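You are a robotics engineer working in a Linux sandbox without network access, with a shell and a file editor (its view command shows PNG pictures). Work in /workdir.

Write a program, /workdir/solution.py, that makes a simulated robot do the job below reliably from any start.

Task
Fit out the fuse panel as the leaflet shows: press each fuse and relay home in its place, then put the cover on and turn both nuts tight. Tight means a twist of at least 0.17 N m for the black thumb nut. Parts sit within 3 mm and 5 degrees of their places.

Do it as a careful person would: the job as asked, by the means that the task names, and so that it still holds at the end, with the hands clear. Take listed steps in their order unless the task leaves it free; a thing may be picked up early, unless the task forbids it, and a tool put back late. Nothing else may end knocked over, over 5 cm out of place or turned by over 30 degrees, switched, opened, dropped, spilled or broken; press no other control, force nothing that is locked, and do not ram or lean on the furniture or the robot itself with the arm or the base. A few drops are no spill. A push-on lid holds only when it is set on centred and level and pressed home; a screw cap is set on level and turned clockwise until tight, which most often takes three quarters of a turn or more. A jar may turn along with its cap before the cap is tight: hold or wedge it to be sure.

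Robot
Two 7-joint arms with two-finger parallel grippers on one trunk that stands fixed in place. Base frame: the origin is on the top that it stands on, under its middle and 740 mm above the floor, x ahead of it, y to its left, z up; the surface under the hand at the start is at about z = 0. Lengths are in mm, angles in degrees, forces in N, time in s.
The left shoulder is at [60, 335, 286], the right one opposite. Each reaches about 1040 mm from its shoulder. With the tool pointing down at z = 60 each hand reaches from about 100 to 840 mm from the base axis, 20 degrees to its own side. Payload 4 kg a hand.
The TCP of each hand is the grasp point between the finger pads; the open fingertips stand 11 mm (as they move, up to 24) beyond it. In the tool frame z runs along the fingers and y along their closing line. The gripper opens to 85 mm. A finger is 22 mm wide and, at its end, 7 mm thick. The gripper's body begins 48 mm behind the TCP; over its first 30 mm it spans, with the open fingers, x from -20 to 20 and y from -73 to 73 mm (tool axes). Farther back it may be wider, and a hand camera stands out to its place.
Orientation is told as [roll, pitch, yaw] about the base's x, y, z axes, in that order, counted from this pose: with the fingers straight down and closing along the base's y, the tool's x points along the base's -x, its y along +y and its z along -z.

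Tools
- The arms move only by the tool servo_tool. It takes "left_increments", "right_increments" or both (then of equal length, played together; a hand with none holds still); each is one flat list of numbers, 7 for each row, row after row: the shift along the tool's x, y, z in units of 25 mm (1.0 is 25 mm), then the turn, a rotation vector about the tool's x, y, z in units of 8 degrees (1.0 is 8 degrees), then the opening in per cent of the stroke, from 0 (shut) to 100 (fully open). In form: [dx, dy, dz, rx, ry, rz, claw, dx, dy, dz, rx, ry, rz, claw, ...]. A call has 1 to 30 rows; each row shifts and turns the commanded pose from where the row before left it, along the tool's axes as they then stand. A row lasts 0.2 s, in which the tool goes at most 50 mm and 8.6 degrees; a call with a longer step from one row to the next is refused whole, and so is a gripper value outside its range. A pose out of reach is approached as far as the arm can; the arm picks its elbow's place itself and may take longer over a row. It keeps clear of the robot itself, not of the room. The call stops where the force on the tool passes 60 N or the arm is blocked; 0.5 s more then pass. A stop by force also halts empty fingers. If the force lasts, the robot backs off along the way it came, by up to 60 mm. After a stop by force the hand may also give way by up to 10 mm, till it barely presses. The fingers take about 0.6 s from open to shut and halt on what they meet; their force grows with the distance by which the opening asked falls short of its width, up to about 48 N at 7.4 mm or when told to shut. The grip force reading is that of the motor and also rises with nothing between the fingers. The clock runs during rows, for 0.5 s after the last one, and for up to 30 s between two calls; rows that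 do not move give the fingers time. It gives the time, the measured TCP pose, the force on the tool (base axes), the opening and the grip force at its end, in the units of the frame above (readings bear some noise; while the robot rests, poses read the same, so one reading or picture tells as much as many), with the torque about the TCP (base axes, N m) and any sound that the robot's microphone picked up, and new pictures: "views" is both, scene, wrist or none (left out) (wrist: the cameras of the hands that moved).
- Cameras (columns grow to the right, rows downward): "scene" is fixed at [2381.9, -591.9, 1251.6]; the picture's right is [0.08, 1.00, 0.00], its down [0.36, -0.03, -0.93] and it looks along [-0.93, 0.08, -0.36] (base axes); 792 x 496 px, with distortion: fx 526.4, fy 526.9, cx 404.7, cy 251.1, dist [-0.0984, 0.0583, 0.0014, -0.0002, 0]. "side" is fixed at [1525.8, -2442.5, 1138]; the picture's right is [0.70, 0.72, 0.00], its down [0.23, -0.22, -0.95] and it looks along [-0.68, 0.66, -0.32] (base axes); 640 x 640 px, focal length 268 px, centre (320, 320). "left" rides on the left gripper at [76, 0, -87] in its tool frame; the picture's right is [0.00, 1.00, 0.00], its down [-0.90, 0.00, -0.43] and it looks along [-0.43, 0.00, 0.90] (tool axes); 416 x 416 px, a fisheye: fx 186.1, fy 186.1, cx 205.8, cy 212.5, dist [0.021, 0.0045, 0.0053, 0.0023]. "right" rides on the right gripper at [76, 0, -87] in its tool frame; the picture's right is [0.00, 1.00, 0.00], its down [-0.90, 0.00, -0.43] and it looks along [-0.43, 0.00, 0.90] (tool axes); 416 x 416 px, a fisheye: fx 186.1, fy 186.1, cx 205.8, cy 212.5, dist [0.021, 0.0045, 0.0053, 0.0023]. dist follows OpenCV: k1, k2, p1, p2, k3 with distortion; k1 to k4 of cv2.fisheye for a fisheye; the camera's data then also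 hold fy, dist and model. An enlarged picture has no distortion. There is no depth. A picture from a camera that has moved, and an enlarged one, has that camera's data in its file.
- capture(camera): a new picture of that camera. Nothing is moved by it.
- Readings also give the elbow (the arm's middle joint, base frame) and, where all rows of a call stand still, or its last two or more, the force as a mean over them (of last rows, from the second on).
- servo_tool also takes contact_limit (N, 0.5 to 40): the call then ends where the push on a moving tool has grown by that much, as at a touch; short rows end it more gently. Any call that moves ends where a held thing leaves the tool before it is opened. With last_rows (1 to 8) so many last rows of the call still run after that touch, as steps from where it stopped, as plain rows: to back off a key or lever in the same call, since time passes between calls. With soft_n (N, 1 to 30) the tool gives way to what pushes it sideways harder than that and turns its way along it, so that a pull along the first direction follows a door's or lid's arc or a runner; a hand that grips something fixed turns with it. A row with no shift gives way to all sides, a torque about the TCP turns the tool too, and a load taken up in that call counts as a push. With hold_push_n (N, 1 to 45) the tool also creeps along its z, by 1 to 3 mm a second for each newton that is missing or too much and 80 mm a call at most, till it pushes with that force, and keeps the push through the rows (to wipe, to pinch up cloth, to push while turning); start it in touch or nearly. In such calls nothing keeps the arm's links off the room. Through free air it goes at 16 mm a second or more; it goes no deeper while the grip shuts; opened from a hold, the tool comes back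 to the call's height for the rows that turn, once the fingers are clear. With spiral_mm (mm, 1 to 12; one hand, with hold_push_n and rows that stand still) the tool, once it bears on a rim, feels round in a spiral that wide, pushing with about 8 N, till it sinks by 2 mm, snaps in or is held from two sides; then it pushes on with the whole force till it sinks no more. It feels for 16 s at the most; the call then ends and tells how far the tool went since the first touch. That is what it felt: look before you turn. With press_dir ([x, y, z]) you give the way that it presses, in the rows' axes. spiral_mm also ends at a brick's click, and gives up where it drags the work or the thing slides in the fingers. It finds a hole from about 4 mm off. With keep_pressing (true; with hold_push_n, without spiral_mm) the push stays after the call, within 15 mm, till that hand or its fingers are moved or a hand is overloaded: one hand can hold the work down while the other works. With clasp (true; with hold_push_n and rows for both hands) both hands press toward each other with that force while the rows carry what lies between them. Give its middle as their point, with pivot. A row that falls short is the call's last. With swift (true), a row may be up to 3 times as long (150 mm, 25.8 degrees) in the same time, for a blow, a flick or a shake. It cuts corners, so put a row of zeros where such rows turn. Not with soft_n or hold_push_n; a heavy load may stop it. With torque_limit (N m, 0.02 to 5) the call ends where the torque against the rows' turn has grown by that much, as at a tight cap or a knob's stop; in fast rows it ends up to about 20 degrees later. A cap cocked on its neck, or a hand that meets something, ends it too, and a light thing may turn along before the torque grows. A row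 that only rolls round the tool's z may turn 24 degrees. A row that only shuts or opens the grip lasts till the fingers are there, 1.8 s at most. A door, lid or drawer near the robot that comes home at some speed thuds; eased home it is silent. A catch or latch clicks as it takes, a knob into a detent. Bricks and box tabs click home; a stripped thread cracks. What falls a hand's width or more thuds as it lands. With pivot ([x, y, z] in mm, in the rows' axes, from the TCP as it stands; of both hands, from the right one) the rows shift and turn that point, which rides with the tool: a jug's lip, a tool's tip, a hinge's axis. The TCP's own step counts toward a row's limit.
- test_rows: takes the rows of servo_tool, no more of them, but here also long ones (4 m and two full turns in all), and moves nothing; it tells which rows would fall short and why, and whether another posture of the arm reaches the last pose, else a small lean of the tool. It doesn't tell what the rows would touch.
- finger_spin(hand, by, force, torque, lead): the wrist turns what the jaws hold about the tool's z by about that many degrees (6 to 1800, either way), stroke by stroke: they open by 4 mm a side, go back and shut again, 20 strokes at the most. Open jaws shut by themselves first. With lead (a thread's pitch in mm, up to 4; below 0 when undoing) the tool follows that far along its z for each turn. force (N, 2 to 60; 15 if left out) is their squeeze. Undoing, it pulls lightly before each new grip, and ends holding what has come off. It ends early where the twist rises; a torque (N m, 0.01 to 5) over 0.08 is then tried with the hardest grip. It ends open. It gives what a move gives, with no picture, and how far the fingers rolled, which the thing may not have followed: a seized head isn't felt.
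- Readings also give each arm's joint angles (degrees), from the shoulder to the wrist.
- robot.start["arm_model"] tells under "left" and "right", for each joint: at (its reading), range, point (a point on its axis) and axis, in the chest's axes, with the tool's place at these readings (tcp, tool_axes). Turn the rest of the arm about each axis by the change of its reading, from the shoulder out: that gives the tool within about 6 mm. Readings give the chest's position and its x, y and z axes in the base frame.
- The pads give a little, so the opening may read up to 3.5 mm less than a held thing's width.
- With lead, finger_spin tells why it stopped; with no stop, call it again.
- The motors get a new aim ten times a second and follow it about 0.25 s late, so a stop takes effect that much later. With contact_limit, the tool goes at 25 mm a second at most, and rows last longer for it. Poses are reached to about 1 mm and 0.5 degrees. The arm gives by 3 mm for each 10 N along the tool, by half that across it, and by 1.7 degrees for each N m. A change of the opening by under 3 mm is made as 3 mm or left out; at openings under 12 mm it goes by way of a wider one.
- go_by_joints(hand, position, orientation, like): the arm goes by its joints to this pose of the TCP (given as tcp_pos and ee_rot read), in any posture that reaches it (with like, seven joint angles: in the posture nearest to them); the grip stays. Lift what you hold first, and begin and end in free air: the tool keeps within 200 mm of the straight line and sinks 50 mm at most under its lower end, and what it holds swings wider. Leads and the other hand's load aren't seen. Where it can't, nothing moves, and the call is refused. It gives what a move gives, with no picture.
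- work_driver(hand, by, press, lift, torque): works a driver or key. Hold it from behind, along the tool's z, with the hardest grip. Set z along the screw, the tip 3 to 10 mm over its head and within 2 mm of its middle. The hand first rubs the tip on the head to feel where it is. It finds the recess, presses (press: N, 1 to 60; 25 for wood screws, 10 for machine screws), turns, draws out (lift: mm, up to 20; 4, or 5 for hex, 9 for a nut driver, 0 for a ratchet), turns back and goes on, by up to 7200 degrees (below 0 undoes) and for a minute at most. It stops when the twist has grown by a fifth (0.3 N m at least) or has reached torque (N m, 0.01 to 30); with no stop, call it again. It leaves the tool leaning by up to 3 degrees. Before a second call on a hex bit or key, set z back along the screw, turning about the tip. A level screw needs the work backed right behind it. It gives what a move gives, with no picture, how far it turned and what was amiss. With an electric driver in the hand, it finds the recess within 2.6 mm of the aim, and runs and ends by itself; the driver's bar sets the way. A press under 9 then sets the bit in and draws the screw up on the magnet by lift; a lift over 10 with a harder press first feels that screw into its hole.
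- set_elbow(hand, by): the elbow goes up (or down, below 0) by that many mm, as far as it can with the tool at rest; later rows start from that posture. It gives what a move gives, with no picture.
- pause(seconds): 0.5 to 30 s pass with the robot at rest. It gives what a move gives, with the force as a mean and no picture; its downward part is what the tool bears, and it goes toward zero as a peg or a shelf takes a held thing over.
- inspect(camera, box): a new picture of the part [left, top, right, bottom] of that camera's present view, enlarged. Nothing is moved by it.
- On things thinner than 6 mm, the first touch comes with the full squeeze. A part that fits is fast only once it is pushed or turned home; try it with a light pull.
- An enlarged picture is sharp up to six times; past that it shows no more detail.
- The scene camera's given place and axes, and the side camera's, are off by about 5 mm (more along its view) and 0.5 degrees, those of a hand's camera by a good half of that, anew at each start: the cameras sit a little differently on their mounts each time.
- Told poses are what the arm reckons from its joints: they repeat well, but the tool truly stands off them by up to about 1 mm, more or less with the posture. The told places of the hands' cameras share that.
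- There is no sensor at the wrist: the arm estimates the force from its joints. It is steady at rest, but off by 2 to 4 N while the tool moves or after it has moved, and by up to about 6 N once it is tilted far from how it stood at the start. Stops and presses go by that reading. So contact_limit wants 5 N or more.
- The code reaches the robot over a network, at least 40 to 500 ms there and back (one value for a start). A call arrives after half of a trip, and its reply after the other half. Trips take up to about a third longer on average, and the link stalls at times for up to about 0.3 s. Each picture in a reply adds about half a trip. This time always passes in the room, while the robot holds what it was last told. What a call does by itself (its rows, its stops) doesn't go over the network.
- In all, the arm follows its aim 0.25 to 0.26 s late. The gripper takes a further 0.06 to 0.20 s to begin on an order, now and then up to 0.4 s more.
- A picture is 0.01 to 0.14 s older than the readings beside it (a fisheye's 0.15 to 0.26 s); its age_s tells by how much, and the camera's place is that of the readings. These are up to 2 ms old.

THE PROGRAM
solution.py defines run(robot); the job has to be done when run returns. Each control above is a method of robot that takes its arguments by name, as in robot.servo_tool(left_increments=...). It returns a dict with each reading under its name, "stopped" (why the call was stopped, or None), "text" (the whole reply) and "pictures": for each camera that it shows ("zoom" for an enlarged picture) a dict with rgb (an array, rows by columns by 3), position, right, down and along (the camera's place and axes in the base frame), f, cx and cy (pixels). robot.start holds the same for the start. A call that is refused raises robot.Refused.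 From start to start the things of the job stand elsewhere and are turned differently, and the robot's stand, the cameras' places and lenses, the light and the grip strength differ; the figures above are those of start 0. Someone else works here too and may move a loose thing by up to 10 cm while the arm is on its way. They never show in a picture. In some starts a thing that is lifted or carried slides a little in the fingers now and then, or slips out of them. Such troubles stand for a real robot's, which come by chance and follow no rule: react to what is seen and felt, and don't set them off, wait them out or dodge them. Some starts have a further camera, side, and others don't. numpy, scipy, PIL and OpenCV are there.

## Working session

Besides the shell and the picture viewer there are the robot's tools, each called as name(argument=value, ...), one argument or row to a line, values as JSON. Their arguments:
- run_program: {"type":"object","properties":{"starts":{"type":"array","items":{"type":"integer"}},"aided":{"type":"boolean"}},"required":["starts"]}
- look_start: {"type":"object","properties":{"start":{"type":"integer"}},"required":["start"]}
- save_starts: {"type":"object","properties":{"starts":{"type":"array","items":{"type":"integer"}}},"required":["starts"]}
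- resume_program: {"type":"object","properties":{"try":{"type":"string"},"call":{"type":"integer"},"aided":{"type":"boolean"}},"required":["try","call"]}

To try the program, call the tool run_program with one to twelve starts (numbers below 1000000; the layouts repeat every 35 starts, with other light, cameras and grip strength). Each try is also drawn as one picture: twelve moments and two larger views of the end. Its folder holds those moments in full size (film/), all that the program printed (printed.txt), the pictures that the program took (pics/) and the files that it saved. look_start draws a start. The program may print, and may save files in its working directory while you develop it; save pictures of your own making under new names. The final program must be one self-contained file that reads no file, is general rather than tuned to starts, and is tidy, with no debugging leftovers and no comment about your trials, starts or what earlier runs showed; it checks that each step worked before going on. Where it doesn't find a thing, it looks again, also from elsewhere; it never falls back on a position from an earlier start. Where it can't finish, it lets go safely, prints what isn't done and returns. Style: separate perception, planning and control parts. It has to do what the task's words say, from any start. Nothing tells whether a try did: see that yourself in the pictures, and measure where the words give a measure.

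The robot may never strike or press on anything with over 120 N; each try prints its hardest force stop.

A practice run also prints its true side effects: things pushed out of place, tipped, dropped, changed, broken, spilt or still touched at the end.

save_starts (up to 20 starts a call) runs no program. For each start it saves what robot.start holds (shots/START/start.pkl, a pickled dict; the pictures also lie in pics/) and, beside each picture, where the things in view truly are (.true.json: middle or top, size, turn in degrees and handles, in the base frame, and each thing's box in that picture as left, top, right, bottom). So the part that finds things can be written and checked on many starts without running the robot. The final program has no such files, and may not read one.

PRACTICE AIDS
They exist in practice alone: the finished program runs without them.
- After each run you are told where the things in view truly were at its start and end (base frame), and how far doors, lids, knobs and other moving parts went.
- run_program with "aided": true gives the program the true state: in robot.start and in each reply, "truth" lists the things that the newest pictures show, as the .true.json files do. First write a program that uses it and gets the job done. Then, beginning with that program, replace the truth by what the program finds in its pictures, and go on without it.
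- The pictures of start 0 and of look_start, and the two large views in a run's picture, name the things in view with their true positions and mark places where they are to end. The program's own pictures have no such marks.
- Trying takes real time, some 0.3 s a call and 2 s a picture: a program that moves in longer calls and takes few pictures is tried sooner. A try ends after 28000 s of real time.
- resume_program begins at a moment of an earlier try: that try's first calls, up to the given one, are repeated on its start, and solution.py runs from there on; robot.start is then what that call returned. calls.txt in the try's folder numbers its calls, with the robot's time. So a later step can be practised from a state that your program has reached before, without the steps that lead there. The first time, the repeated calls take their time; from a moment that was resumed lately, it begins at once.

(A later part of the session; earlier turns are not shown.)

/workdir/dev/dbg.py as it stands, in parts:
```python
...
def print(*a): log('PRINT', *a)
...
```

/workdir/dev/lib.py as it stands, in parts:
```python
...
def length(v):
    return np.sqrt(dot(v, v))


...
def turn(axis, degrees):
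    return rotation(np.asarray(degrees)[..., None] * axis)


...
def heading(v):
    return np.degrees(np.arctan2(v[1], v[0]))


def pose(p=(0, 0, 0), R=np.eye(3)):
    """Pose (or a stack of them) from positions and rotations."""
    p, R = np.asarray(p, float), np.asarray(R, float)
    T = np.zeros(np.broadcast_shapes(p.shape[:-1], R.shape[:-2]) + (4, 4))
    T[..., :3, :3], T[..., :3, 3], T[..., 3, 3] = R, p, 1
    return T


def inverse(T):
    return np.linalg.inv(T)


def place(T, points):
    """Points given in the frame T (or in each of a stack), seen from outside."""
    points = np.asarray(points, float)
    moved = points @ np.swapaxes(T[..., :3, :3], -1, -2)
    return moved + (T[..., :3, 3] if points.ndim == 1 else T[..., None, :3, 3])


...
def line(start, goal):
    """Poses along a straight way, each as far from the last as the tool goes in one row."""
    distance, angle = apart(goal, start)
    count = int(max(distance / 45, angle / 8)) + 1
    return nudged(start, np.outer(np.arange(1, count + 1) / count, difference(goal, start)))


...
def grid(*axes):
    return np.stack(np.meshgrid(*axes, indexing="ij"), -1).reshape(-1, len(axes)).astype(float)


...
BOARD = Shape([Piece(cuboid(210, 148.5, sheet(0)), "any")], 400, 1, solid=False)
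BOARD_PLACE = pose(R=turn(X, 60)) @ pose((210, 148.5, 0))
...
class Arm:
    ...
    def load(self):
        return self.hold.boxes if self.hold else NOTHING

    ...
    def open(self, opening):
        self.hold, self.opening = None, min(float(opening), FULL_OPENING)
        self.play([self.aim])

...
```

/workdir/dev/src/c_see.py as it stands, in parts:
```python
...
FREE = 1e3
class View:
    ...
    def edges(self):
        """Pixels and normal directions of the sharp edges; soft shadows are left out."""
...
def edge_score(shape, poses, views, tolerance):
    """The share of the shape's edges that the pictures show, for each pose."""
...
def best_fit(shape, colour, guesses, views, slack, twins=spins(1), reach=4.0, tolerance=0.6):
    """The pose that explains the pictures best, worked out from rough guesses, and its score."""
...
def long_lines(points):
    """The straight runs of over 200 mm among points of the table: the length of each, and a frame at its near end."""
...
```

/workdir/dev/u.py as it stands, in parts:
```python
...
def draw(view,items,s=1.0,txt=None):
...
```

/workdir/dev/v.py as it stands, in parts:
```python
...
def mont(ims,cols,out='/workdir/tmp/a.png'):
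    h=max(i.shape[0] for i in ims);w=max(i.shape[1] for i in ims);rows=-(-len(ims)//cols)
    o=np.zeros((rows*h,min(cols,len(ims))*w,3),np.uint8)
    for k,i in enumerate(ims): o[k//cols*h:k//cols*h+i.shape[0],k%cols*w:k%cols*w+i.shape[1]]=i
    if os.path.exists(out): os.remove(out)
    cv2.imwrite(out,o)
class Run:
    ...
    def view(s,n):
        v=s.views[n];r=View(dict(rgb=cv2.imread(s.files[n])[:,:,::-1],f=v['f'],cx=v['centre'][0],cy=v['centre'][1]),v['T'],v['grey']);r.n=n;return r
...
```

```bash
cd /workdir; cat dev/src/c_see.py | sed -n 240,336p; grep -n "EASEL\|BOARD\|MOUNTS\|TRUNK" dev/src/*.py | head -20; cat dev/why.py; cat dev/dbg.py
```

```text
def hidden(points, eye, solid):
    """Which of the points a box hides from the eye."""
    start, ends = place(inverse(solid), eye), place(inverse(solid), points)
    crossings = (np.array([-1, 1])[:, None, None] - start) / (ends - start + 1e-9)
    return np.maximum(crossings.min(0).max(-1), 0) < np.minimum(crossings.max(0).min(-1), 1)


def resting_poses(form, points, headings):
    return shifted((spins(headings)[:, None] @ form.rests).reshape(-1, 4, 4), points[:, None]).reshape(-1, 4, 4)


def spot(view, kind, points):
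    """Things of a kind that seem to lie at some of the given points of the floor."""
    form = kind.form
    points = points[view.share(kind.colour, points + 1.3 * form.rests[0, :3, 3], 20) > (0.12 if form is NUT else 0.25)]
    poses = resting_poses(form, points, 5 if form is NUT else 18)
    if form.shape.pins:
        pins, standing = place(poses, form.boxes[-1, :3, 3]), np.abs(poses[:, 2, 2]) > 0.9
        poses = poses[np.where(standing, view.share("brass", pins, 24) > 0.01, view.share("brass", pins, 10) > 0.08)]
    if not len(poses):
        return []
    poses, _ = ranked(form.shape, kind.colour, poses, [view], 4, 400)
    poses, _ = align(form.shape, poses, [view], [FREE, FREE, 1.5, 6, 6, FREE], np.geomspace(4, 1, 7))
    poses, scores = ranked(form.shape, kind.colour, poses, [view], 1, 400)
    return distinct([Thing(kind, T, score) for T, score in zip(poses, scores) if score > 0.1])


def spot_cover(view, kind, points):
    """The cover, if it seems to stand at one of the given points of the table."""
    points = points[np.unique(points // 18, axis=0, return_index=True)[1]]
    poses, _ = ranked(COVER.shape, kind.colour, resting_poses(COVER, points, 19), [view], 8, 1000)
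    poses, _ = align(COVER.shape, poses, [view], LEVEL, np.geomspace(10, 2, 5))
    T, score = best_fit(COVER.shape, kind.colour, poses, [view], LEVEL, reach=3, tolerance=1.5)
    return [Thing(kind, T, score)] if score > 0.33 and view.share("silver", T[None, :3, 3], 120) > 0.7 else []


def distinct(things):
    """Of sightings of one kind that lie on each other, only the best scoring; best first."""
    kept = []
    for thing in sorted(things, key=lambda thing: -thing.score):
        if all(other.kind is not thing.kind or length((thing.T - other.T)[:2, 3]) > 20 for other in kept):
            kept.append(thing)
    return kept


def locate(thing, views):
    """The thing as close pictures from several sides show it: lying level, or else in any attitude."""
    form, colour = thing.kind.form, thing.kind.colour
    foot = np.r_[thing.T[:2, 3], max(place(thing.T, form.shape.corners)[:, 2].min(), 0)]
    around = foot + grid([-8, 0, 8], [-8, 0, 8], [0])
    if form is COVER:
        return Thing(thing.kind, *best_fit(form.shape, colour, resting_poses(form, around, 90), views, LEVEL, reach=8,
                                           tolerance=1.6))
    level, level_score = best_fit(form.shape, colour, resting_poses(form, around, 18), views, LEVEL)
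    cloud = foot + grid(np.arange(-21, 22, 3), np.arange(-21, 22, 3), np.arange(3, 34, 3))
    likely = np.min([view.share(colour, cloud, 20) for view in views], 0) - length(cloud - thing.T[:3, 3]) / 150
    tumbled = pose(np.resize(cloud[np.argsort(-likely)[:30]], (3000, 3)), Rotation.random(3000, 0).as_matrix())
    leans = np.random.default_rng(0).normal(size=(500, 2, 6)) * [3, 3, 4, 20, 20, 20]
    guesses = np.vstack([*nudged(np.array([level, thing.T]), leans), tumbled])
    loose, loose_score = best_fit(form.shape, colour, guesses, views, LOOSE, form.twins)
    if level_score > loose_score - 0.04:
        return Thing(thing.kind, level, level_score)
    return Thing(thing.kind, loose, loose_score)


def long_lines(points):
    """The straight runs of over 200 mm among points of the table: the length of each, and a frame at its near end."""
    for R in turn(Z, np.arange(-30, 30, 0.5)):
        along, across = np.floor((points @ R)[:, :2] / (4, 3)).T
        row, cell = np.divmod(np.unique(1000 * across + along + 100), 1000)
        ends = np.flatnonzero(np.abs(np.diff(cell, append=1e9)) + 9 * np.diff(row, append=1e9) > 3)
        for first, last in zip(np.r_[0, ends + 1], ends):
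            if last - first > 50:
                yield 4 * (last - first), pose(R @ (4 * (cell[first] - 100), 3 * row[first], 0), R)


def find_leaflet(views, panel):
    """The frame at the near end of the leaflet's foot: the first long line left of the panel with a board on it."""
    def leftness(line):
        return place(line[1], line[0] / 2 * X)[1]

    rays = [(view.T[:3, 3], view.rays(view.edges[0])) for view in views]
    points = np.vstack([eye - sight * eye[2] / sight[:, 2:] for eye, sight in rays])
    points = points[(points[:, 1] > panel[1, 3] + 125) & (length(points - (500, 200, 0)) < 400)]
    lines = sorted(long_lines(points), key=leftness)
    while lines:
        count = sum(leftness(line) < leftness(lines[0]) + 25 for line in lines)
        (span, foot), lines = max(lines[:count], key=lambda line: line[0]), lines[count:]
        shifts = grid(np.arange(-130, 70, 3) + span / 2, np.arange(-18, 13, 3), np.arange(-2, 3))
        guesses = foot @ pose(shifts * (X + Y), turn(Z, shifts[:, 2])) @ pose(-span / 2 * X) @ BOARD_PLACE
        board, score = best_fit(BOARD, None, guesses, views, [FREE, FREE, 0.1, 0.1, 0.1, FREE], reach=3, tolerance=1.5)
        if score > 0.4:
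            return board @ inverse(BOARD_PLACE)
    return None


dev/src/b_models.py:223:EASEL = np.array([pose(R=turn(X, -25)) @ box((-6, 426), (-2, 130), (0, 305))])  # in the frame of its near corner
dev/src/b_models.py:224:BOARD = Shape([Piece(cuboid(210, 148.5, sheet(0)), "any")], 400, 1, solid=False)
dev/src/b_models.py:225:BOARD_PLACE = pose(R=turn(X, 60)) @ pose((210, 148.5, 0))
dev/src/b_models.py:227:MOUNTS = np.vstack([shifted(post(50, (0, 190)), (60, y, 0)) for y in (-330, 330)])
dev/src/b_models.py:228:TRUNK = np.array([*post(50, (0, 70)), box((-100, 73), 28, (68, 105)),
dev/src/b_models.py:229:                  pose(105 * Z, turn(Y, -14)) @ box(22, 22, (0, 900)), *MOUNTS])
dev/src/c_see.py:330:        guesses = foot @ pose(shifts * (X + Y), turn(Z, shifts[:, 2])) @ pose(-span / 2 * X) @ BOARD_PLACE
dev/src/c_see.py:331:        board, score = best_fit(BOARD, None, guesses, views, [FREE, FREE, 0.1, 0.1, 0.1, FREE], reach=3, tolerance=1.5)
dev/src/c_see.py:333:            return board @ inverse(BOARD_PLACE)
dev/src/d_plan.py:162:        boxes = [TABLE[None], TRUNK, *(thing.boxes for thing in self.seated)]
dev/src/d_plan.py:166:            boxes.append(self.leaflet @ EASEL)
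dev/src/d_plan.py:176:        points[:, 2] = floor_under(points, np.vstack([self.panel @ FIXTURES, self.hood(), TRUNK]))
dev/src/d_plan.py:178:        for screen in (*MOUNTS, *(NOTHING if self.leaflet is None else self.leaflet @ EASEL)):
"""why.py RUN [k]: explain a failed travel"""
from v import *
np.set_printoptions(precision=1,suppress=True,linewidth=160)
class Rb: start=pickle.load(open('/workdir/shots/0/start.pkl','rb'))
def rebuild(e):
    job=Job(Rb);f=lambda L:[Thing(LEAFLET[k],T,s) for k,T,s in L]
    job.scene=Scene(e['panel'],e['leaflet'],f(e['sighted']),f(e['seated']))
    for a,(T,j,w,h) in zip(job.arms,e.get('now',[])): a.T,a.joints,a.width,a.hold=T,j,w,h and Hold(LEAFLET[h[0]],h[1],h[2])
    return job
def worst(body,obs):
    g=np.array([clearance(body[:,None],o[None],15) for o in obs]);o,b=np.unravel_index(g.argmin(),g.shape)
    return f'gap {g.min():.0f} box{b} obs{o}{obs[o,:3,3].round()}' if g.min()<15 else 'ok'
if __name__=='__main__':
    e=[e for e in Run(sys.argv[1]).events if e['tag']=='travel'][int(sys.argv[2]) if len(sys.argv)>2 else 0]
    job=rebuild(e);a=getattr(job,e['side']);o=job.other(a);obs=np.vstack([job.scene.obstacles(),o.chain.body(o.joints,o.width,o.load)])
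    print(e['msg'],len(e['goals']),'goals; now',a.T[:3,3],a.joints,worst(a.chain.body(a.joints,a.width,a.load),obs),'nobs',len(obs))
    for P in e['goals'][:3]:
        T=P[0]
        print(T[:3,3],T[:3,2],T[:3,0],a.chain.stretch(T).round(),[(p.round().astype(int).tolist(),worst(a.chain.body(p,a.width,a.load),obs)) for p in a.chain.postures(P)[:2]])
# ---------------------------------------------------------------- development only
import pickle, time, builtins, traceback
_log = open('log.txt', 'w')
np.set_printoptions(precision=2, suppress=True, linewidth=200)
_state = dict(t=0, n=0, calls=0, t0=time.time())
def log(*a): builtins.print(f"[{_state['t']:.0f}s c{_state['calls']}]", *a, file=_log, flush=True)
_note, _look = Arm.note, Arm.look
def _note2(self, reply):
    _note(self, reply); _state['t'] = reply['t']; _state['calls'] += reply is not self.robot.start
    ex = [l[:230] for l in reply['text'].split('\n') if l and not l.startswith(('left_', 'right_', 'chest', 't:', 'stops so far', 'head pan')) and 'joints allow' not in l]
    if ex and reply is not self.robot.start: log('   TEXT', self.side, ex, *([self.force] if 'snap' in reply['text'] else []))
def _look2(self, target, radius):
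    v = _look(self, target, radius); _state['calls'] += 1; v.n = _state['n']; _state['n'] += 1
    with open('views.pkl', 'ab') as f: pickle.dump(dict(n=v.n, T=v.T, f=v.f, centre=v.centre, grey=self.grey, side=self.side, tool=self.T, target=np.array(target), radius=radius, width=self.width), f)
    return v
Arm.note, Arm.look = _note2, _look2
def keep(tag, **k):
    with open('events.pkl', 'ab') as f: pickle.dump(dict(tag=tag, **k), f)
_init = Arm.__init__
def _init2(self, robot, side):
    if side not in robot.start['pictures']: robot.start['pictures'][side] = robot.capture(camera=side)['pictures'][side]; _state['calls'] += 1
    _init(self, robot, side)
Arm.__init__ = _init2
def print(*a): log('PRINT', *a)
def _fmt(x):
    if isinstance(x, Arm): return x.side[0].upper()
    if isinstance(x, Thing): return f"<{x.kind.name} {x.T[:3,3].round(1)} up{x.T[2,:3]} s={x.score:.2f}>"
    if isinstance(x, Kind): return x.name
    if isinstance(x, Form): return ''
    if isinstance(x, Hold): return f"hold{x.T[:3,3].round(1)}z{x.T[:3,2]}w{x.width}"
    if isinstance(x, np.ndarray): return str(x[:3, 3].round(1)) if x.shape == (4, 4) else str(x.round(1)) if x.size < 8 else '..'
    if isinstance(x, (list, tuple)): return '..'
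    return f'{x:.1f}' if isinstance(x, float) else str(x)
def _trace(cls, name, before=False):
    f = getattr(cls, name)
    def g(self, *a, **k):
        if before: log(name.upper(), *map(_fmt, a))
        r = f(self, *a, **k)
        if not before: log('  ', name, *map(_fmt, a), '->', _fmt(r), *((_fmt(self), self.T[:3, 3].round(1), 'F', self.force, 'w', self.width) if cls is Arm else ()))
        return r
    setattr(cls, name, g)
for _n in ('pick', 'set_down', 'hand_over', 'plug_in', 'recover', 'survey', 'look_round', 'put_cover', 'put_nut', 'make_room', 'drag', 'press_home', 'tighten'):
    if hasattr(Job, _n): _trace(Job, _n, True)
for _n in ('feel', 'feel_round', 'shut', 'settle'): _trace(Arm, _n)
_SHAPES = [k.form.shape for k in LEAFLET] + [k.form.socket for k in LEAFLET] + [PANEL]
_refine, _locate, _calibrate, _fit = refine, locate, calibrate, Job.fit
def refine(shape, colour, T, views, slack, axes=np.eye(3), twins=spins(1)):
    S, s = _refine(shape, colour, T, views, slack, axes, twins)
    log('   refine v', views[0].n, difference(S, T) @ np.kron(np.eye(2), axes), f'{s:.2f}')
    keep('refine', shape=_SHAPES.index(shape), colour=colour, T=T, views=[v.n for v in views], slack=slack, axes=axes, twins=twins, S=S, s=s)
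    return S, s
def locate(thing, views):
    r = _locate(thing, views); log('   locate v', views[0].n, f'{thing.score:.2f}', thing.T[:2, 3].round(), _fmt(r))
    keep('locate', shape=LEAFLET.index(thing.kind), T=thing.T, views=[v.n for v in views], S=r.T, s=r.score); return r
def calibrate(views, panel):
    m, P, e = _calibrate(views, panel); log('cal', difference(m, np.eye(4)), P[:3, 3], f'{heading(P[:3, 0]):.2f} {e:.2f}'); return m, P, e
def _dump(job):
    f = lambda L: [(LEAFLET.index(t.kind), t.T, t.score) for t in L]
    return dict(arms=[(a.mount, a.base, a.grey, a.aim, a.opening) for a in job.arms], panel=job.scene.panel, leaflet=job.scene.leaflet, sighted=f(job.scene.sighted), seated=f(job.scene.seated))
def _restore(job, d):
    f = lambda L: [Thing(LEAFLET[k], T, s) for k, T, s in L]
    for a, v in zip(job.arms, d['arms']): a.mount, a.base, a.grey, a.aim, a.opening = v; a.aim = a.T = a.base @ a.T; a.opening = min(a.width, 85)
    job.scene = Scene(d['panel'], d['leaflet'], f(d['sighted']), f(d['seated'])); job.surveys = 1
def _fit2(self, kind, seat):
    log('==== FIT', kind.name, seat[:3, 3].round(1), f"real {time.time() - _state['t0']:.0f}", *(a.joints.round() for a in self.arms)); keep('state', calls=_state['calls'], **_dump(self))
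    return _fit(self, kind, seat)
Job.fit = _fit2
_run = run
def run(robot):
    try: _run(robot)
    except BaseException:
        log(traceback.format_exc()); builtins.print(traceback.format_exc()[-80:])
_travel = Job.travel
def _travel2(self, arm, goals):
    try: return _travel(self, arm, goals)
    except Setback as e:
        keep('travel', msg=str(e), side=arm.side, goals=goals, now=[(a.T, a.joints, a.width, a.hold and (LEAFLET.index(a.hold.kind), a.hold.T, a.hold.width)) for a in self.arms], **_dump(self)); raise
Job.travel = _travel2
_survey = Job.survey
def _survey2(self):
    if self.surveys > 7: raise SystemExit('too many surveys')
    _survey(self)
Job.survey = _survey2
_trace(Arm, 'press')
_call = Arm.call
def _call2(self, control, **k):
    try: _call(self, control, **k)
    except Refusal as e:
        log('REFUSED', str(e)[:200], self.joints.round(), np.round(k.get('like', 0))); raise
Arm.call = _call2
```

```bash
cd /workdir/dev; for s in 157 187; do python why.py /workdir/keep/051_start$s 0; done; cat > ../tmp/t50.py <<'E'
from why import *
import glob,re
res={}
for d in sorted(glob.glob('/workdir/runs/0[345]*_start*')):
    s=int(d.split('start')[-1])
    try:
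        ev=[]
        with open(d+'/events.pkl','rb') as f:
            while 1:
                e=pickle.load(f)
                if e.get('leaflet') is not None: 
                    L=e['leaflet'];res.setdefault(s%35,[]).append((d.split('/')[-1][:3],s,*L[:2,3].round().astype(int).tolist(),round(float(heading(L[:3,0])),1)));break
    except Exception as ex: pass
for k in sorted(res): print(k,res[k][-4:])
E
../dev/py ../tmp/t50.py; cat ../tmp/t42.py; cat ../tmp/t40.py
```

```text
no free way for the left arm 3 goals; now [314.2  -0.4 242.6] [ 51.4  18.3  -0.9  96.8   0.2  64.8 -52.8] gap 2 box0 obs31[329. 326. 111.] nobs 48
[467.5 385.7 329.9] [ 0.  0. -1.] [0.5 0.9 0. ] 542.0 [([-7, 14, 1, 86, 0, 80, -53], 'gap 7 box0 obs31[329. 326. 111.]'), ([-39, 19, -43, 85, 13, 81, -66], 'gap 9 box0 obs31[329. 326. 111.]')]
[467.4 385.7 329.9] [ 0.  0. -1.] [1.  0.1 0. ] 542.0 [([-7, 14, 1, 86, 0, 80, 0], 'gap 7 box0 obs31[329. 326. 111.]'), ([-39, 19, -43, 85, 13, 81, -13], 'gap 9 box0 obs31[329. 326. 111.]')]
[467.4 385.9 329.9] [ 0.  0. -1.] [ 0.1 -1.   0. ] 542.0 [([-7, 14, 1, 86, 0, 80, 90], 'gap 7 box0 obs31[329. 326. 111.]'), ([-39, 19, -43, 85, 13, 81, 77], 'gap 9 box0 obs31[329. 326. 111.]')]
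no free way for the left arm 3 goals; now [314.2 -49.5 243. ] [ 56.6  23.2   0.7  89.2  -0.3  67.5 -55.7] gap -19 box0 obs31[211. 245. 111.] nobs 48
[467.4 386.  329.9] [-0. -0. -1.] [ 0.4  0.9 -0. ] 542.0 [([-7, 14, 1, 86, 0, 80, -55], 'gap -11 box0 obs31[211. 245. 111.]'), ([-39, 19, -43, 85, 13, 81, -68], 'gap -6 box0 obs31[211. 245. 111.]')]
[467.5 386.  329.9] [-0. -0. -1.] [ 1.   0.1 -0. ] 542.0 [([-7, 14, 1, 86, 0, 80, 0], 'gap -11 box0 obs31[211. 245. 111.]'), ([-39, 19, -43, 85, 13, 81, -13], 'gap -6 box0 obs31[211. 245. 111.]')]
[467.6 386.  329.9] [-0. -0. -1.] [ 0.1 -1.   0. ] 543.0 [([-7, 14, 1, 86, 0, 80, 90], 'gap -11 box0 obs31[211. 245. 111.]'), ([-39, 19, -43, 85, 13, 81, 77], 'gap -6 box0 obs31[211. 245. 111.]')]
0 [('032', 70, 321, 178, 7.0), ('046', 140, 349, 180, 8.3)]
1 [('031', 1, 212, 155, 3.0), ('039', 1, 213, 156, 2.5), ('040', 36, 229, 154, 2.5), ('049', 176, 244, 158, 3.1)]
2 [('032', 37, 189, 217, 2.0), ('046', 142, 209, 220, 2.1)]
3 [('030', 3, 278, 223, 1.5), ('040', 38, 288, 220, 2.0), ('051', 178, 291, 235, 1.6)]
4 [('031', 4, 274, 154, 4.0), ('044', 144, 267, 145, 4.0), ('046', 144, 290, 158, 4.3)]
5 [('040', 40, 427, 259, -4.0), ('051', 180, 432, 256, -2.6)]
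6 [('046', 146, 253, 158, 12.6), ('047', 146, 253, 158, 12.6), ('048', 146, 254, 158, 12.5), ('049', 181, 255, 161, 12.1)]
7 [('030', 7, 251, 125, 2.5), ('044', 147, 255, 122, 2.5), ('051', 182, 269, 125, 2.9)]
8 [('030', 8, 211, 213, -5.0), ('032', 43, 195, 215, -5.0), ('046', 148, 235, 204, -4.2)]
9 [('030', 9, 233, 118, 11.5), ('044', 149, 263, 129, 12.0), ('051', 184, 173, 115, 11.8)]
10 [('031', 10, 237, 201, -1.5), ('039', 10, 241, 192, -1.5), ('040', 45, 235, 191, -1.0), ('051', 185, 252, 202, -1.3)]
11 [('030', 11, 294, 154, 2.5), ('044', 151, 290, 145, 2.5), ('051', 186, 313, 146, 2.3)]
12 [('030', 12, 265, 130, 1.5), ('044', 152, 255, 131, 0.5), ('051', 187, 3, 118, 1.1)]
13 [('030', 13, 303, 180, 6.0), ('044', 153, 278, 186, 6.0), ('051', 188, 319, 185, 6.0)]
14 [('032', 49, 235, 172, 3.0), ('046', 154, 244, 187, 3.1), ('049', 189, 246, 189, 2.8)]
15 [('030', 15, 257, 115, 3.5), ('044', 120, 262, 109, 3.5), ('049', 155, 267, 109, 3.4)]
16 [('030', 16, 416, 210, 6.0), ('040', 51, 395, 212, 5.0), ('041', 51, 399, 213, 5.0), ('049', 156, 428, 205, 6.7)]
17 [('031', 17, 209, 207, -2.5), ('044', 122, 154, 219, -2.5), ('051', 157, 114, 213, -2.6)]
18 [('041', 53, 263, 191, 8.5), ('042', 53, 267, 192, 8.5), ('044', 123, 273, 189, 9.5), ('051', 158, 281, 190, 9.3)]
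19 [('040', 54, 403, 183, 3.0), ('049', 159, 425, 186, 3.7)]
20 [('031', 20, 232, 220, -6.0), ('044', 125, 242, 230, -7.0), ('045', 125, 259, 233, -7.2)]
21 [('031', 21, 302, 201, 5.5), ('040', 56, 288, 196, 6.5), ('049', 161, 317, 202, 6.3)]
22 [('032', 57, 236, 150, 5.0), ('046', 127, 224, 152, 5.0)]
23 [('046', 128, 340, 199, 5.6), ('048', 128, 330, 210, 5.4), ('049', 163, 331, 196, 5.9), ('050', 163, 341, 197, 5.6)]
24 [('032', 59, 326, 189, -0.5), ('051', 164, 351, 203, -0.7)]
25 [('031', 25, 255, 172, 6.0), ('040', 60, 244, 170, 6.0), ('051', 165, 270, 183, 5.7)]
26 [('032', 61, 263, 194, 5.5), ('040', 96, 263, 194, 5.5), ('049', 166, 289, 197, 5.8)]
27 [('040', 97, 279, 206, -4.0), ('041', 97, 277, 205, -3.5), ('043', 97, 281, 207, -4.5), ('044', 132, 289, 211, -3.5)]
28 [('030', 28, 303, 106, 9.0), ('032', 63, 304, 103, 9.0), ('049', 168, 314, 109, 9.4)]
29 [('031', 29, 297, 209, 7.0), ('046', 134, 310, 204, 7.4)]
30 [('032', 65, 238, 185, 2.0), ('049', 170, 269, 182, 2.0), ('050', 170, 272, 193, 1.8)]
31 [('031', 31, 342, 219, 0.5), ('046', 136, 33, 249, -24.5), ('048', 136, 372, 216, 0.4), ('049', 171, 372, 216, 0.5)]
32 [('031', 32, 408, 213, -3.0), ('046', 137, 446, 211, -1.7)]
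33 [('030', 33, 340, 171, 1.5), ('046', 138, 351, 167, 2.2)]
34 [('041', 104, 193, 249, -9.0), ('043', 104, 161, 251, -9.0), ('044', 139, 205, 247, -9.0), ('045', 104, 216, 248, -8.9)]
from why import *
ims=[]
for name in ('046_start137','046_start140','046_start148'):
    r=Run(name);e=[e for e in r.events if 'leaflet' in e][0]
    ns=[v['n'] for v in r.views if v['radius']==150][:6]
    ims+=[draw(r.view(n),[(BOARD,e['leaflet']@BOARD_PLACE)],0.5,name[-3:]) for n in ns]
mont(ims,6)
from why import *
import glob,time
def cands(views,panel):
    rays = [(view.T[:3, 3], view.rays(view.edges[0])) for view in views]
    points = np.vstack([eye - sight * eye[2] / sight[:, 2:] for eye, sight in rays])
    points = points[(points[:, 1] > panel[1, 3] + 125) & (length(points - (500, 200, 0)) < 400)]
    lines = []
    for R in turn(Z, np.arange(-30, 30, 0.5)):
        along, across = np.floor((points @ R)[:, :2] / (4, 3)).T
        row, cell = np.divmod(np.unique(1000 * across + along + 100), 1000)
        ends = np.flatnonzero(np.abs(np.diff(cell, append=1e9)) + 9 * np.diff(row, append=1e9) > 3)
        for first, last in zip(np.r_[0, ends + 1], ends):
            if last - first > 50:
                lines.append((last - first, pose(R @ (4 * (cell[first] - 100), 3 * row[first], 0), R)))
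    out=[]
    for k in range(3):
        middles = np.array([place(T, 2 * count * X)[1] for count, T in lines])
        nearest = [line for line, middle in zip(lines, middles) if middle < middles.min() + 25]
        lines = [line for line, middle in zip(lines, middles) if middle >= middles.min() + 25]
        count, rough = max(nearest, key=lambda line: line[0])
        shifts = grid(np.arange(-130, 100, 3) + 2 * count, np.arange(-18, 13, 3), np.arange(-2, 3))
        guesses = rough @ pose(shifts * (X + Y), turn(Z, shifts[:, 2])) @ pose(-2 * count * X) @ BOARD_PLACE
        board, s = best_fit(BOARD, None, guesses, views, [FREE, FREE, 0.1, 0.1, 0.1, FREE], reach=3, tolerance=1.5)
        L=board @ inverse(BOARD_PLACE)
        out.append(f'{count} {L[:2,3].round()} {heading(L[:3,0]):.1f} s={s:.2f}')
    return out
def glob_fit(views,panel):
    shifts = grid(np.arange(-280, 180, 12), np.arange(170, 330, 5), np.arange(-21, 22, 1.5))
    guesses = pose(panel[:3,3]+shifts * (X + Y), turn(Z, shifts[:, 2])) @ pose(-210 * X) @ BOARD_PLACE
    board, s = best_fit(BOARD, None, guesses, views, [FREE, FREE, 0.1, 0.1, 0.1, FREE], reach=4, tolerance=1.5)
    L=board @ inverse(BOARD_PLACE)
    return f'{len(guesses)} {L[:2,3].round()} {heading(L[:3,0]):.1f} s={s:.2f}'
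for d in sorted(glob.glob('/workdir/runs/04[56]_*')):
    r=Run(d)
    e=[e for e in r.events if 'leaflet' in e][0]
    ns=[v['n'] for v in r.views if v['radius']==150][:6]
    views=[r.view(n) for n in ns]
    t=time.time();c=cands(views,e['panel']);t1=time.time();g=glob_fit(views,e['panel'])
    print(d[-3:],c,'G',g,f'{t1-t:.0f} {time.time()-t1:.0f}',flush=True)
```

```bash
cd /workdir/dev; cat > ../tmp/t51.py <<'E'
from why import *
ims=[]
for name in ('/workdir/keep/051_start157','/workdir/keep/051_start187','/workdir/keep/051_start184'):
    r=Run(name);e=[e for e in r.events if 'leaflet' in e][0]
    ns=[v['n'] for v in r.views if v['radius']==150][:6]
    ims+=[draw(r.view(n),[(BOARD,e['leaflet']@BOARD_PLACE)],0.5,name[-3:]) for n in ns]
mont(ims,6)
E
./py ../tmp/t51.py; ls ../runs/051_start158/pics | head -3; ls ../runs/049_start156/ 
```

```text
000_left.json
000_left.png
000_right.json
calls.txt
events.pkl
film
film.png
log.txt
pics
printed.txt
solution.py
views.pkl
```

View /workdir/tmp/a.png

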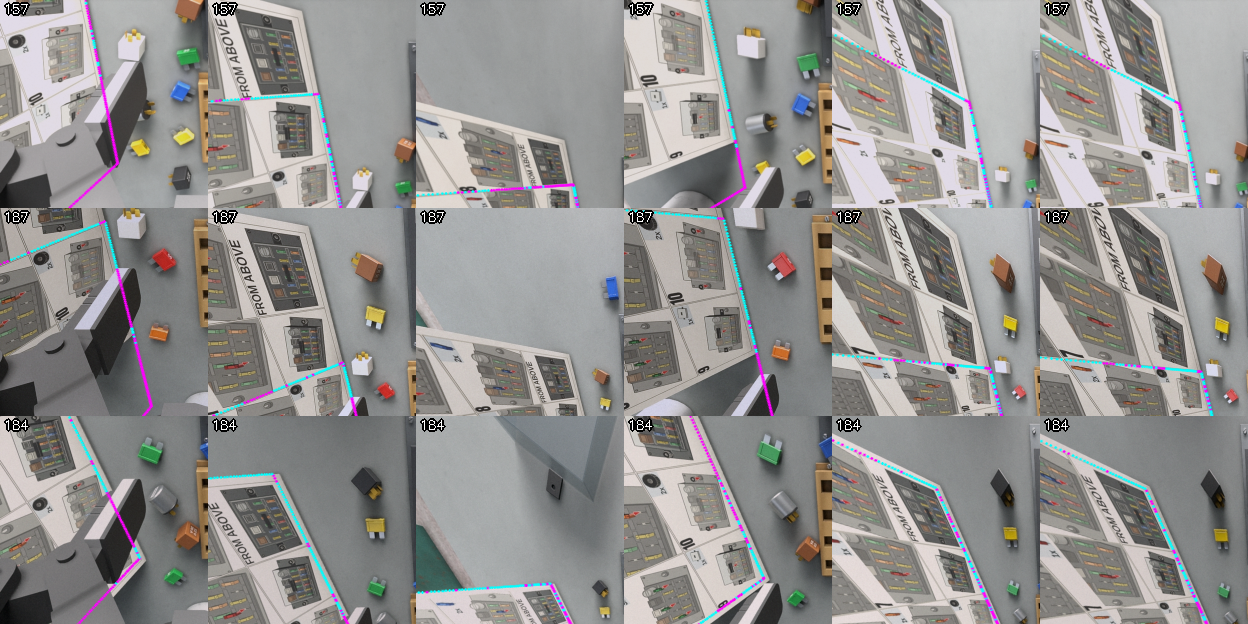

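```bash
cd /workdir/dev; sed -n 1,240p src/c_see.py
```

```text
# ======================================================================================
# Perception: pictures, and poses fitted to their edges and colours
# ======================================================================================

# Ranges of hue, saturation and brightness, after the table's grey has been scaled to (1, 1, 1).
COLOURS = {
    "red": ((-15, 8), (0.65, 1), (0.4, 9)),
    "orange": ((17, 40), (0.75, 1), (0.6, 9)),
    "brown": ((12, 24), (0.45, 0.68), (0.35, 1.4)),
    "brass": ((38, 44), (0.55, 1), (0.25, 9)),
    "yellow": ((46, 64), (0.65, 1), (0.6, 9)),
    "green": ((115, 160), (0.55, 1), (0.3, 9)),
    "blue": ((205, 235), (0.6, 1), (0.4, 9)),
    "white": ((-60, 300), (0, 0.12), (1.1, 9)),
    "black": ((-60, 300), (0, 0.2), (0, 0.6)),
    "silver": ((-60, 300), (0, 0.2), (0.5, 9)),
}
EDGE_BINS = 12
FREE = 1e3


class View:
    """One undistorted picture and the pose of the camera that took it."""

    def __init__(self, picture, T, grey):
        self.image = picture["rgb"].astype(np.float32) / np.float32(grey)
        red = cv2.blur(picture["rgb"][..., 0], (3, 3))
        self.glare = red > min(max(0.92 * red.max(), 1.15 * grey[0]), 245)
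        self.T, self.f = T, picture["f"]
        self.centre = np.array([picture["cx"], picture["cy"]])
        self.size = np.array(self.image.shape[1::-1])
        self.colour_maps = {}

    def project(self, points):
        q = (points - self.T[:3, 3]) @ self.T[:3, :3]
        return q[..., :2] / np.maximum(q[..., 2:], 1) * self.f + self.centre

    def pixels(self, points):
        """Rows and columns of the points, and whether they are in the picture."""
        at = np.rint(self.project(points)).astype(int)
        within = np.clip(at, 0, self.size - 1)
        return within[..., 1], within[..., 0], (at == within).all(-1)

    def rays(self, at):
        xy = (at - self.centre) / self.f
        return xy @ self.T[:3, :2].T + self.T[:3, 2]

    def colour(self, name):
        """How well each pixel matches a named colour, from 0 to 1."""
        if name.startswith("not "):
            return 1 - self.colour(name[4:])
        if name not in self.colour_maps:
            hsv = cv2.cvtColor(cv2.blur(self.image, (3, 3)), cv2.COLOR_RGB2HSV)
            hsv[..., 0] = (hsv[..., 0] + 60) % 360 - 60
            low, high = np.float32(COLOURS[name]).T
            excess = np.maximum(low - hsv, hsv - high) / np.float32([4, 0.28, 0.25])
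            gleam = (name == "brass") & self.glare & (hsv[..., 0] > 38) & (hsv[..., 0] < 100) & (hsv[..., 1] > 0.1)
            self.colour_maps[name] = np.maximum(np.clip(1 - excess, 0, 1).prod(-1), gleam)
        return self.colour_maps[name]

    def share(self, colour, points, size):
        """How much of a patch of the given size round each point has the colour."""
        if not len(points):
            return np.zeros(0)
        pixels = int(size * self.f / length(points.mean(0) - self.T[:3, 3])) + 1
        v, u, inside = self.pixels(points)
        return inside * cv2.blur(self.colour(colour), (pixels, pixels))[v, u]

    @cached_property
    def edges(self):
        """Pixels and normal directions of the sharp edges; soft shadows are left out."""
        def gradient(blur):
            level = np.log(cv2.GaussianBlur(self.image, (0, 0), blur) + 0.3)
            return cv2.Sobel(level, -1, 1, 0, scale=500) + 1j * cv2.Sobel(level, -1, 0, 1, scale=500)

        fine = gradient(1.0)
        fine = np.take_along_axis(fine, np.abs(fine).argmax(-1)[..., None], -1)[..., 0]
        strength = np.abs(fine)
        floor = np.clip(4 * np.percentile(strength, 30), 28, 50)
        found = cv2.Canny(fine.real.astype(np.int16), fine.imag.astype(np.int16), floor, 2 * floor, L2gradient=True)
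        sharp = strength > 1.3 * np.abs(gradient(3.0)).max(-1)
        leading = strength > 0.35 * ndimage.maximum_filter(strength, 1 + 2 * int(np.clip(self.f / 200, 1, 6)))
        rows, columns = np.nonzero((found > 0) & sharp & leading)
        return np.c_[columns, rows], np.angle(fine[rows, columns], deg=True)

    @cached_property
    def nearest_edges(self):
        """For each direction and pixel, the nearest edge pixel that runs about that way."""
        at, normals = self.edges
        nearest = np.full((EDGE_BINS, *self.image.shape[:2], 2), -999, np.int16)
        for i in range(EDGE_BINS):
            chosen = at[np.abs((normals - i * 180 / EDGE_BINS + 90) % 180 - 90) < 19]
            if len(chosen):
                blank = np.ones(self.image.shape[:2], np.uint8)
                blank[chosen[:, 1], chosen[:, 0]] = 0
                _, labels = cv2.distanceTransformWithLabels(blank, cv2.DIST_L2, 5, labelType=cv2.DIST_LABEL_PIXEL)
                nearest[i] = chosen[labels - 1]
        return nearest

    def match(self, shape, poses):
        """Pair the shape's edge points with edges of the picture.

        Returns the points, the normals of the planes in which the camera sees the edges, the
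        offsets from the points to the rays of their partners, and which points are in the picture.
        """
        rows = shape.seen_from(self.T[:3, 3], poses)[0]
        points = place(poses, rows[..., :3])
        sight = points - self.T[:3, 3]
        normals = unit(np.cross(sight, rows[..., 3:] @ np.swapaxes(poses[:, :3, :3], 1, 2)))
        direction = np.arctan2(normals @ self.T[:3, 1], normals @ self.T[:3, 0])
        v, u, inside = self.pixels(points)
        rays = unit(self.rays(self.nearest_edges[np.rint(direction / np.pi * EDGE_BINS).astype(int) % EDGE_BINS, v, u]))
        return points, normals, rays * length(sight)[..., None] - sight, inside


def align(shape, start, views, slack, reaches, axes=np.eye(3), moved=0.0):
    """Draw poses onto the pictures' edges, from up to each reach in turn.

    slack tells how far they are likely to be off: along the three axes, then about them.
    Returns the poses, and how unlikely each has become.
    """
    frame = np.kron(np.eye(2), axes)
    stiffness = frame @ np.diag(1 / np.square(slack)) @ frame.T
    moved = np.broadcast_to(moved, (len(start), 6)) @ frame.T
    poses = nudged(start, moved)
    for reach in reaches:
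        H, g = np.tile(stiffness + 0.02 * np.eye(6), (len(start), 1, 1)), -moved @ stiffness
        for view in views:
            points, normals, offsets, inside = view.match(shape, poses)
            J = np.concatenate([normals, np.radians(np.cross(points - poses[:, None, :3, 3], normals))], -1)
            weights = inside * 60 / shape.samples / reach / (1 + dot(offsets, offsets) / reach**2) ** 2
            weighted = np.swapaxes(J * weights[..., None], 1, 2)
            H += weighted @ J
            g += dot(weighted, dot(offsets, normals)[:, None])
        step = np.linalg.solve(H, g[..., None])[..., 0]
        poses, moved = nudged(poses, step), moved + step
    return poses, dot(moved @ stiffness, moved)


def edge_score(shape, poses, views, tolerance):
    """The share of the shape's edges that the pictures show, for each pose."""
    hits, seen = np.zeros((2, len(poses)))
    for view in views:
        _, _, offsets, inside = view.match(shape, poses)
        hits += np.sum(inside * np.exp(-dot(offsets, offsets) / tolerance**2), 1)
        seen += inside.sum(1)
    return hits / np.maximum(seen, shape.samples)


def colour_score(shape, colour, poses, views):
    """How well the shape's faces have their colours in the pictures, for each pose."""
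    names = [name or colour for name in shape.colours]
    hits, seen = np.zeros((2, len(names), len(poses)))
    for view in views:
        rows = shape.seen_from(view.T[:3, 3], poses)[1]
        v, u, inside = view.pixels(place(poses, rows[..., :3]))
        for i, name in enumerate(names):
            if name != "any":
                mine = inside & (rows[..., 3] == i)
                hits[i] += np.sum(mine * view.colour(name)[v, u], 1)
                seen[i] += mine.sum(1)
    return np.sqrt(np.prod((hits + 0.5) / (seen + 0.5), 0))


def ranked(shape, colour, poses, views, tolerance, keep):
    """The best of the poses and their scores, from 0 to 1; best first."""
    scores = np.concatenate([edge_score(shape, some, views, tolerance) * colour_score(shape, colour, some, views)
                             for some in np.array_split(poses, len(poses) // 500 + 1)])
    sunk = -(poses[:, 2, :3] @ shape.corners.T + poses[:, 2, 3:]).min(1)
    scores *= np.clip(1.3 - sunk / (3 + 5 * tolerance), 0, 1)
    order = np.argsort(-scores)[:keep]
    return poses[order], scores[order]


def best_fit(shape, colour, guesses, views, slack, twins=spins(1), reach=4.0, tolerance=0.6):
    """The pose that explains the pictures best, worked out from rough guesses, and its score."""
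    poses, _ = ranked(shape, colour, guesses, views, reach, 24000 // shape.samples)
    poses, _ = align(shape, poses, views, slack, np.geomspace(reach, tolerance, 8))
    random = np.random.default_rng(0)
    for _ in range(2):
        poses, _ = ranked(shape, colour, poses, views, tolerance, 4)
        steps = random.normal(size=(12, len(poses), 6)) * np.minimum(np.divide(slack, 3), [1, 1, 1, 3, 3, 3])
        poses = np.vstack([*nudged(poses, steps), *(poses[:, None] @ twins)])
        poses, _ = align(shape, poses, views, slack, np.geomspace(3, 0.7, 7) * tolerance)
    poses, scores = ranked(shape, colour, poses, views, tolerance, 1)
    return poses[0], scores[0]


def refine(shape, colour, T, views, slack, axes=np.eye(3), twins=spins(1)):
    """A pose that is known to about the slack, corrected from the pictures, and its score."""
    count = 120 + 12 * len(twins)
    nudges = np.random.default_rng(0).normal(size=(count, 6)) * slack * np.linspace(0, 1.5, count)[:, None]
    starts = np.resize(T @ twins, (count, 4, 4))
    poses, oddness = align(shape, starts, views, slack, np.geomspace(2, 0.3, 9), axes, nudges)
    scores = edge_score(shape, poses, views, 0.5) * colour_score(shape, colour, poses, views)
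    best = np.argmax(scores - 0.004 * oddness)
    return poses[best], scores[best]


LEVEL = [FREE, FREE, 3, 0.3, 0.3, FREE]
LOOSE = [FREE] * 6


def find_panel(view, about):
    """The panel's pose in a wide picture, and its score."""
    guesses = grid(np.arange(-100, 101, 4), np.arange(-60, 61, 4), [-8, 0, 8])
    guesses = pose(about + guesses * (X + Y), turn(Z, guesses[:, 2]))
    return best_fit(PANEL, None, guesses, [view], [FREE, FREE, 8, 0.5, 0.5, FREE], reach=3, tolerance=1.2)


def calibrate(views, panel):
    """From pictures of the panel: the camera's true pose in its told frame, the panel's pose, and the misfit."""
    sightings = []
    for view in views:
        guesses = shifted(panel, grid(np.arange(-15, 16, 2.5), np.arange(-15, 16, 2.5), [0]))
        seen, quality = best_fit(PANEL, None, guesses, [view], [FREE, FREE, 10, 1, 1, 3], reach=2.5)
        points, normals, offsets, inside = (found[0] for found in view.match(PANEL, seen[None]))
        good = inside & (length(offsets) < 0.7) & (quality > 0.4)
        rays = unit(points + offsets - view.T[:3, 3])
        planes = unit(normals - rays * dot(normals, rays)[:, None]) @ view.T[:3, :3]
        sightings.append((view.T, place(inverse(seen), points[good]), planes[good]))

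    def unpack(values):
        return nudged(np.eye(4), values[:6]), pose((*values[6:8], 0), turn(Z, values[8]))

    def misfit(values):
        mount, T = unpack(values)
        errors = [dot(planes, place(inverse(told @ mount) @ T, points)) for told, points, planes in sightings]
        return np.concatenate([*errors, values[:6] / [4, 4, 4, 0.5, 0.5, 0.5]])

    solved = least_squares(misfit, np.r_[np.zeros(6), panel[:2, 3], heading(panel[:3, 0])])
    return (*unpack(solved.x), solved.fun.std() if len(solved.fun) > 800 else np.inf)


def floor_under(points, fixtures):
    """The height of the fixture, if any, that stands on each point of the table."""
    within = (np.abs(place(inverse(fixtures), points + Z)) < 1).all(-1)
    return np.max(within * (fixtures[:, 2, 3] + bulk(fixtures)[:, 2])[:, None], axis=0)
```

```bash
cd /workdir; for d in runs/0[45]*; do [ -d $d/pics ] && echo -n "$(basename $d) "; done; echo; ls keep
```

```text
041_start104 041_start51 041_start53 041_start97 042_start53 043_start104 043_start97 044_start120 044_start122 044_start123 044_start125 044_start132 044_start139 044_start144 044_start147 044_start149 044_start151 044_start152 044_start153 045_start104 045_start125 046_start127 046_start128 046_start134 046_start136 046_start137 046_start138 046_start140 046_start142 046_start144 046_start146 046_start148 046_start154 047_start146 048_start128 048_start136 048_start146 049_start155 049_start156 049_start159 049_start161 049_start163 049_start166 049_start168 049_start170 049_start171 049_start176 049_start181 049_start189 050_start163 050_start170 051_start157 051_start158 051_start164 051_start165 051_start178 051_start180 051_start182 051_start184 051_start185 051_start186 051_start187 051_start188 
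044_start144
046_start128
046_start136
046_start146
046_start154
049_start163
051_start157
051_start182
051_start184
051_start187
states.pkl
```

```bash
cd /workdir/dev; cat > ../tmp/t52.py <<'E'
from why import *
import glob,time
def cands(views,panel):
    def leftness(line): return place(line[1], line[0] / 2 * X)[1]
    rays = [(view.T[:3, 3], view.rays(view.edges[0])) for view in views]
    points = np.vstack([eye - sight * eye[2] / sight[:, 2:] for eye, sight in rays])
    points = points[(points[:, 1] > panel[1, 3] + 125) & (length(points - (500, 200, 0)) < 400)]
    lines = sorted(long_lines(points), key=leftness)
    while lines:
        count = sum(leftness(line) < leftness(lines[0]) + 25 for line in lines)
        (span, foot), lines = max(lines[:count], key=lambda line: line[0]), lines[count:]
        shifts = grid(np.arange(-130, 70, 3) + span / 2, np.arange(-18, 13, 3), np.arange(-2, 3))
        guesses = foot @ pose(shifts * (X + Y), turn(Z, shifts[:, 2])) @ pose(-span / 2 * X) @ BOARD_PLACE
        board, score = best_fit(BOARD, None, guesses, views, [FREE, FREE, 0.1, 0.1, 0.1, FREE], reach=3, tolerance=1.5)
        if score > 0.4:
            sh=np.arange(-300,400,1.5)
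            P=board@pose(np.outer(sh,X))
            s=edge_score(BOARD,P,views,1.5)
            out=[]
            for k in range(3):
                i=s.argmax();out.append(f'{(P[i]@inverse(BOARD_PLACE))[0,3]:.0f}:{s[i]:.2f}');s[np.abs(sh-sh[i])<25]=0
            return f'span {span:.0f} x0 {foot[0,3]:.0f} fit {(board@inverse(BOARD_PLACE))[0,3]:.0f} {score:.2f} | '+' '.join(out)
for d in sorted(glob.glob('/workdir/runs/'+sys.argv[1]+'_*')):
    r=Run(d)
    e=[e for e in r.events if 'leaflet' in e][0]
    ns=[v['n'] for v in r.views if v['radius']==150][:6]
    views=[r.view(n) for n in ns]
    print(d[-3:],cands(views,e['panel']),flush=True)
E
(./py ../tmp/t52.py 051 > ../tmp/o1.txt &  ./py ../tmp/t52.py '04[69]' > ../tmp/o2.txt; wait); cat ../tmp/o1.txt ../tmp/o2.txt
```

```text
157 span 528 x0 102 fit 114 0.64 | 432:0.71 223:0.70 330:0.68
158 span 484 x0 205 fit 281 0.76 | 281:0.76 391:0.74 492:0.71
164 span 456 x0 318 fit 351 0.86 | 351:0.86 463:0.71 436:0.62
165 span 456 x0 219 fit 270 0.72 | 270:0.72 374:0.65 477:0.61
178 span 452 x0 260 fit 291 0.82 | 291:0.82 263:0.67 404:0.67
180 span 420 x0 406 fit 432 0.87 | 432:0.87 540:0.65 471:0.62
182 span 440 x0 246 fit 269 0.74 | 269:0.74 374:0.65 479:0.63
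184 span 452 x0 144 fit 173 0.73 | 173:0.73 68:0.58 147:0.56
185 span 468 x0 183 fit 252 0.80 | 252:0.80 278:0.69 366:0.66
186 span 476 x0 251 fit 313 0.81 | 313:0.81 414:0.80 516:0.72
187 span 500 x0 125 fit 3 0.65 | 215:0.69 321:0.67 3:0.65
188 span 444 x0 295 fit 319 0.79 | 319:0.79 421:0.78 522:0.74
127 span 484 x0 155 fit 224 0.74 | 224:0.74 329:0.62 430:0.61
128 span 460 x0 297 fit 340 0.83 | 340:0.83 441:0.80 289:0.66
134 span 464 x0 257 fit 310 0.78 | 310:0.78 420:0.73 519:0.64
136 span 456 x0 340 fit 373 0.84 | 373:0.84 481:0.76 456:0.63
137 span 480 x0 356 fit 438 0.77 | 447:0.83 548:0.71 476:0.67
138 span 452 x0 326 fit 351 0.87 | 351:0.87 459:0.80 432:0.62
140 span 252 x0 325 fit 349 0.84 | 349:0.84 450:0.82 551:0.68
142 span 444 x0 175 fit 209 0.74 | 209:0.74 311:0.65 277:0.61
144 span 444 x0 257 fit 290 0.76 | 290:0.76 392:0.67 260:0.64
146 span 424 x0 249 fit 253 0.73 | 360:0.77 253:0.73 461:0.72
148 span 460 x0 178 fit 235 0.72 | 235:0.72 443:0.70 342:0.67
154 span 432 x0 225 fit 244 0.72 | 244:0.72 345:0.67 450:0.63
155 span 444 x0 250 fit 267 0.71 | 480:0.75 376:0.73 267:0.71
156 span 436 x0 409 fit 428 0.89 | 428:0.89 538:0.72 467:0.68
159 span 448 x0 380 fit 425 0.85 | 425:0.85 527:0.73 454:0.64
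161 span 216 x0 303 fit 317 0.82 | 317:0.82 419:0.80 520:0.72
163 span 464 x0 291 fit 331 0.80 | 331:0.80 442:0.77 289:0.67
166 span 452 x0 239 fit 289 0.78 | 289:0.78 391:0.76 492:0.74
168 span 452 x0 288 fit 314 0.74 | 422:0.75 314:0.74 524:0.73
170 span 440 x0 249 fit 269 0.73 | 376:0.76 477:0.75 269:0.73
171 span 452 x0 346 fit 372 0.84 | 372:0.84 483:0.70 455:0.63
176 span 444 x0 222 fit 244 0.75 | 244:0.75 346:0.66 451:0.66
181 span 436 x0 245 fit 255 0.73 | 362:0.76 264:0.73 463:0.73
189 span 460 x0 204 fit 246 0.71 | 246:0.71 348:0.67 453:0.64
```

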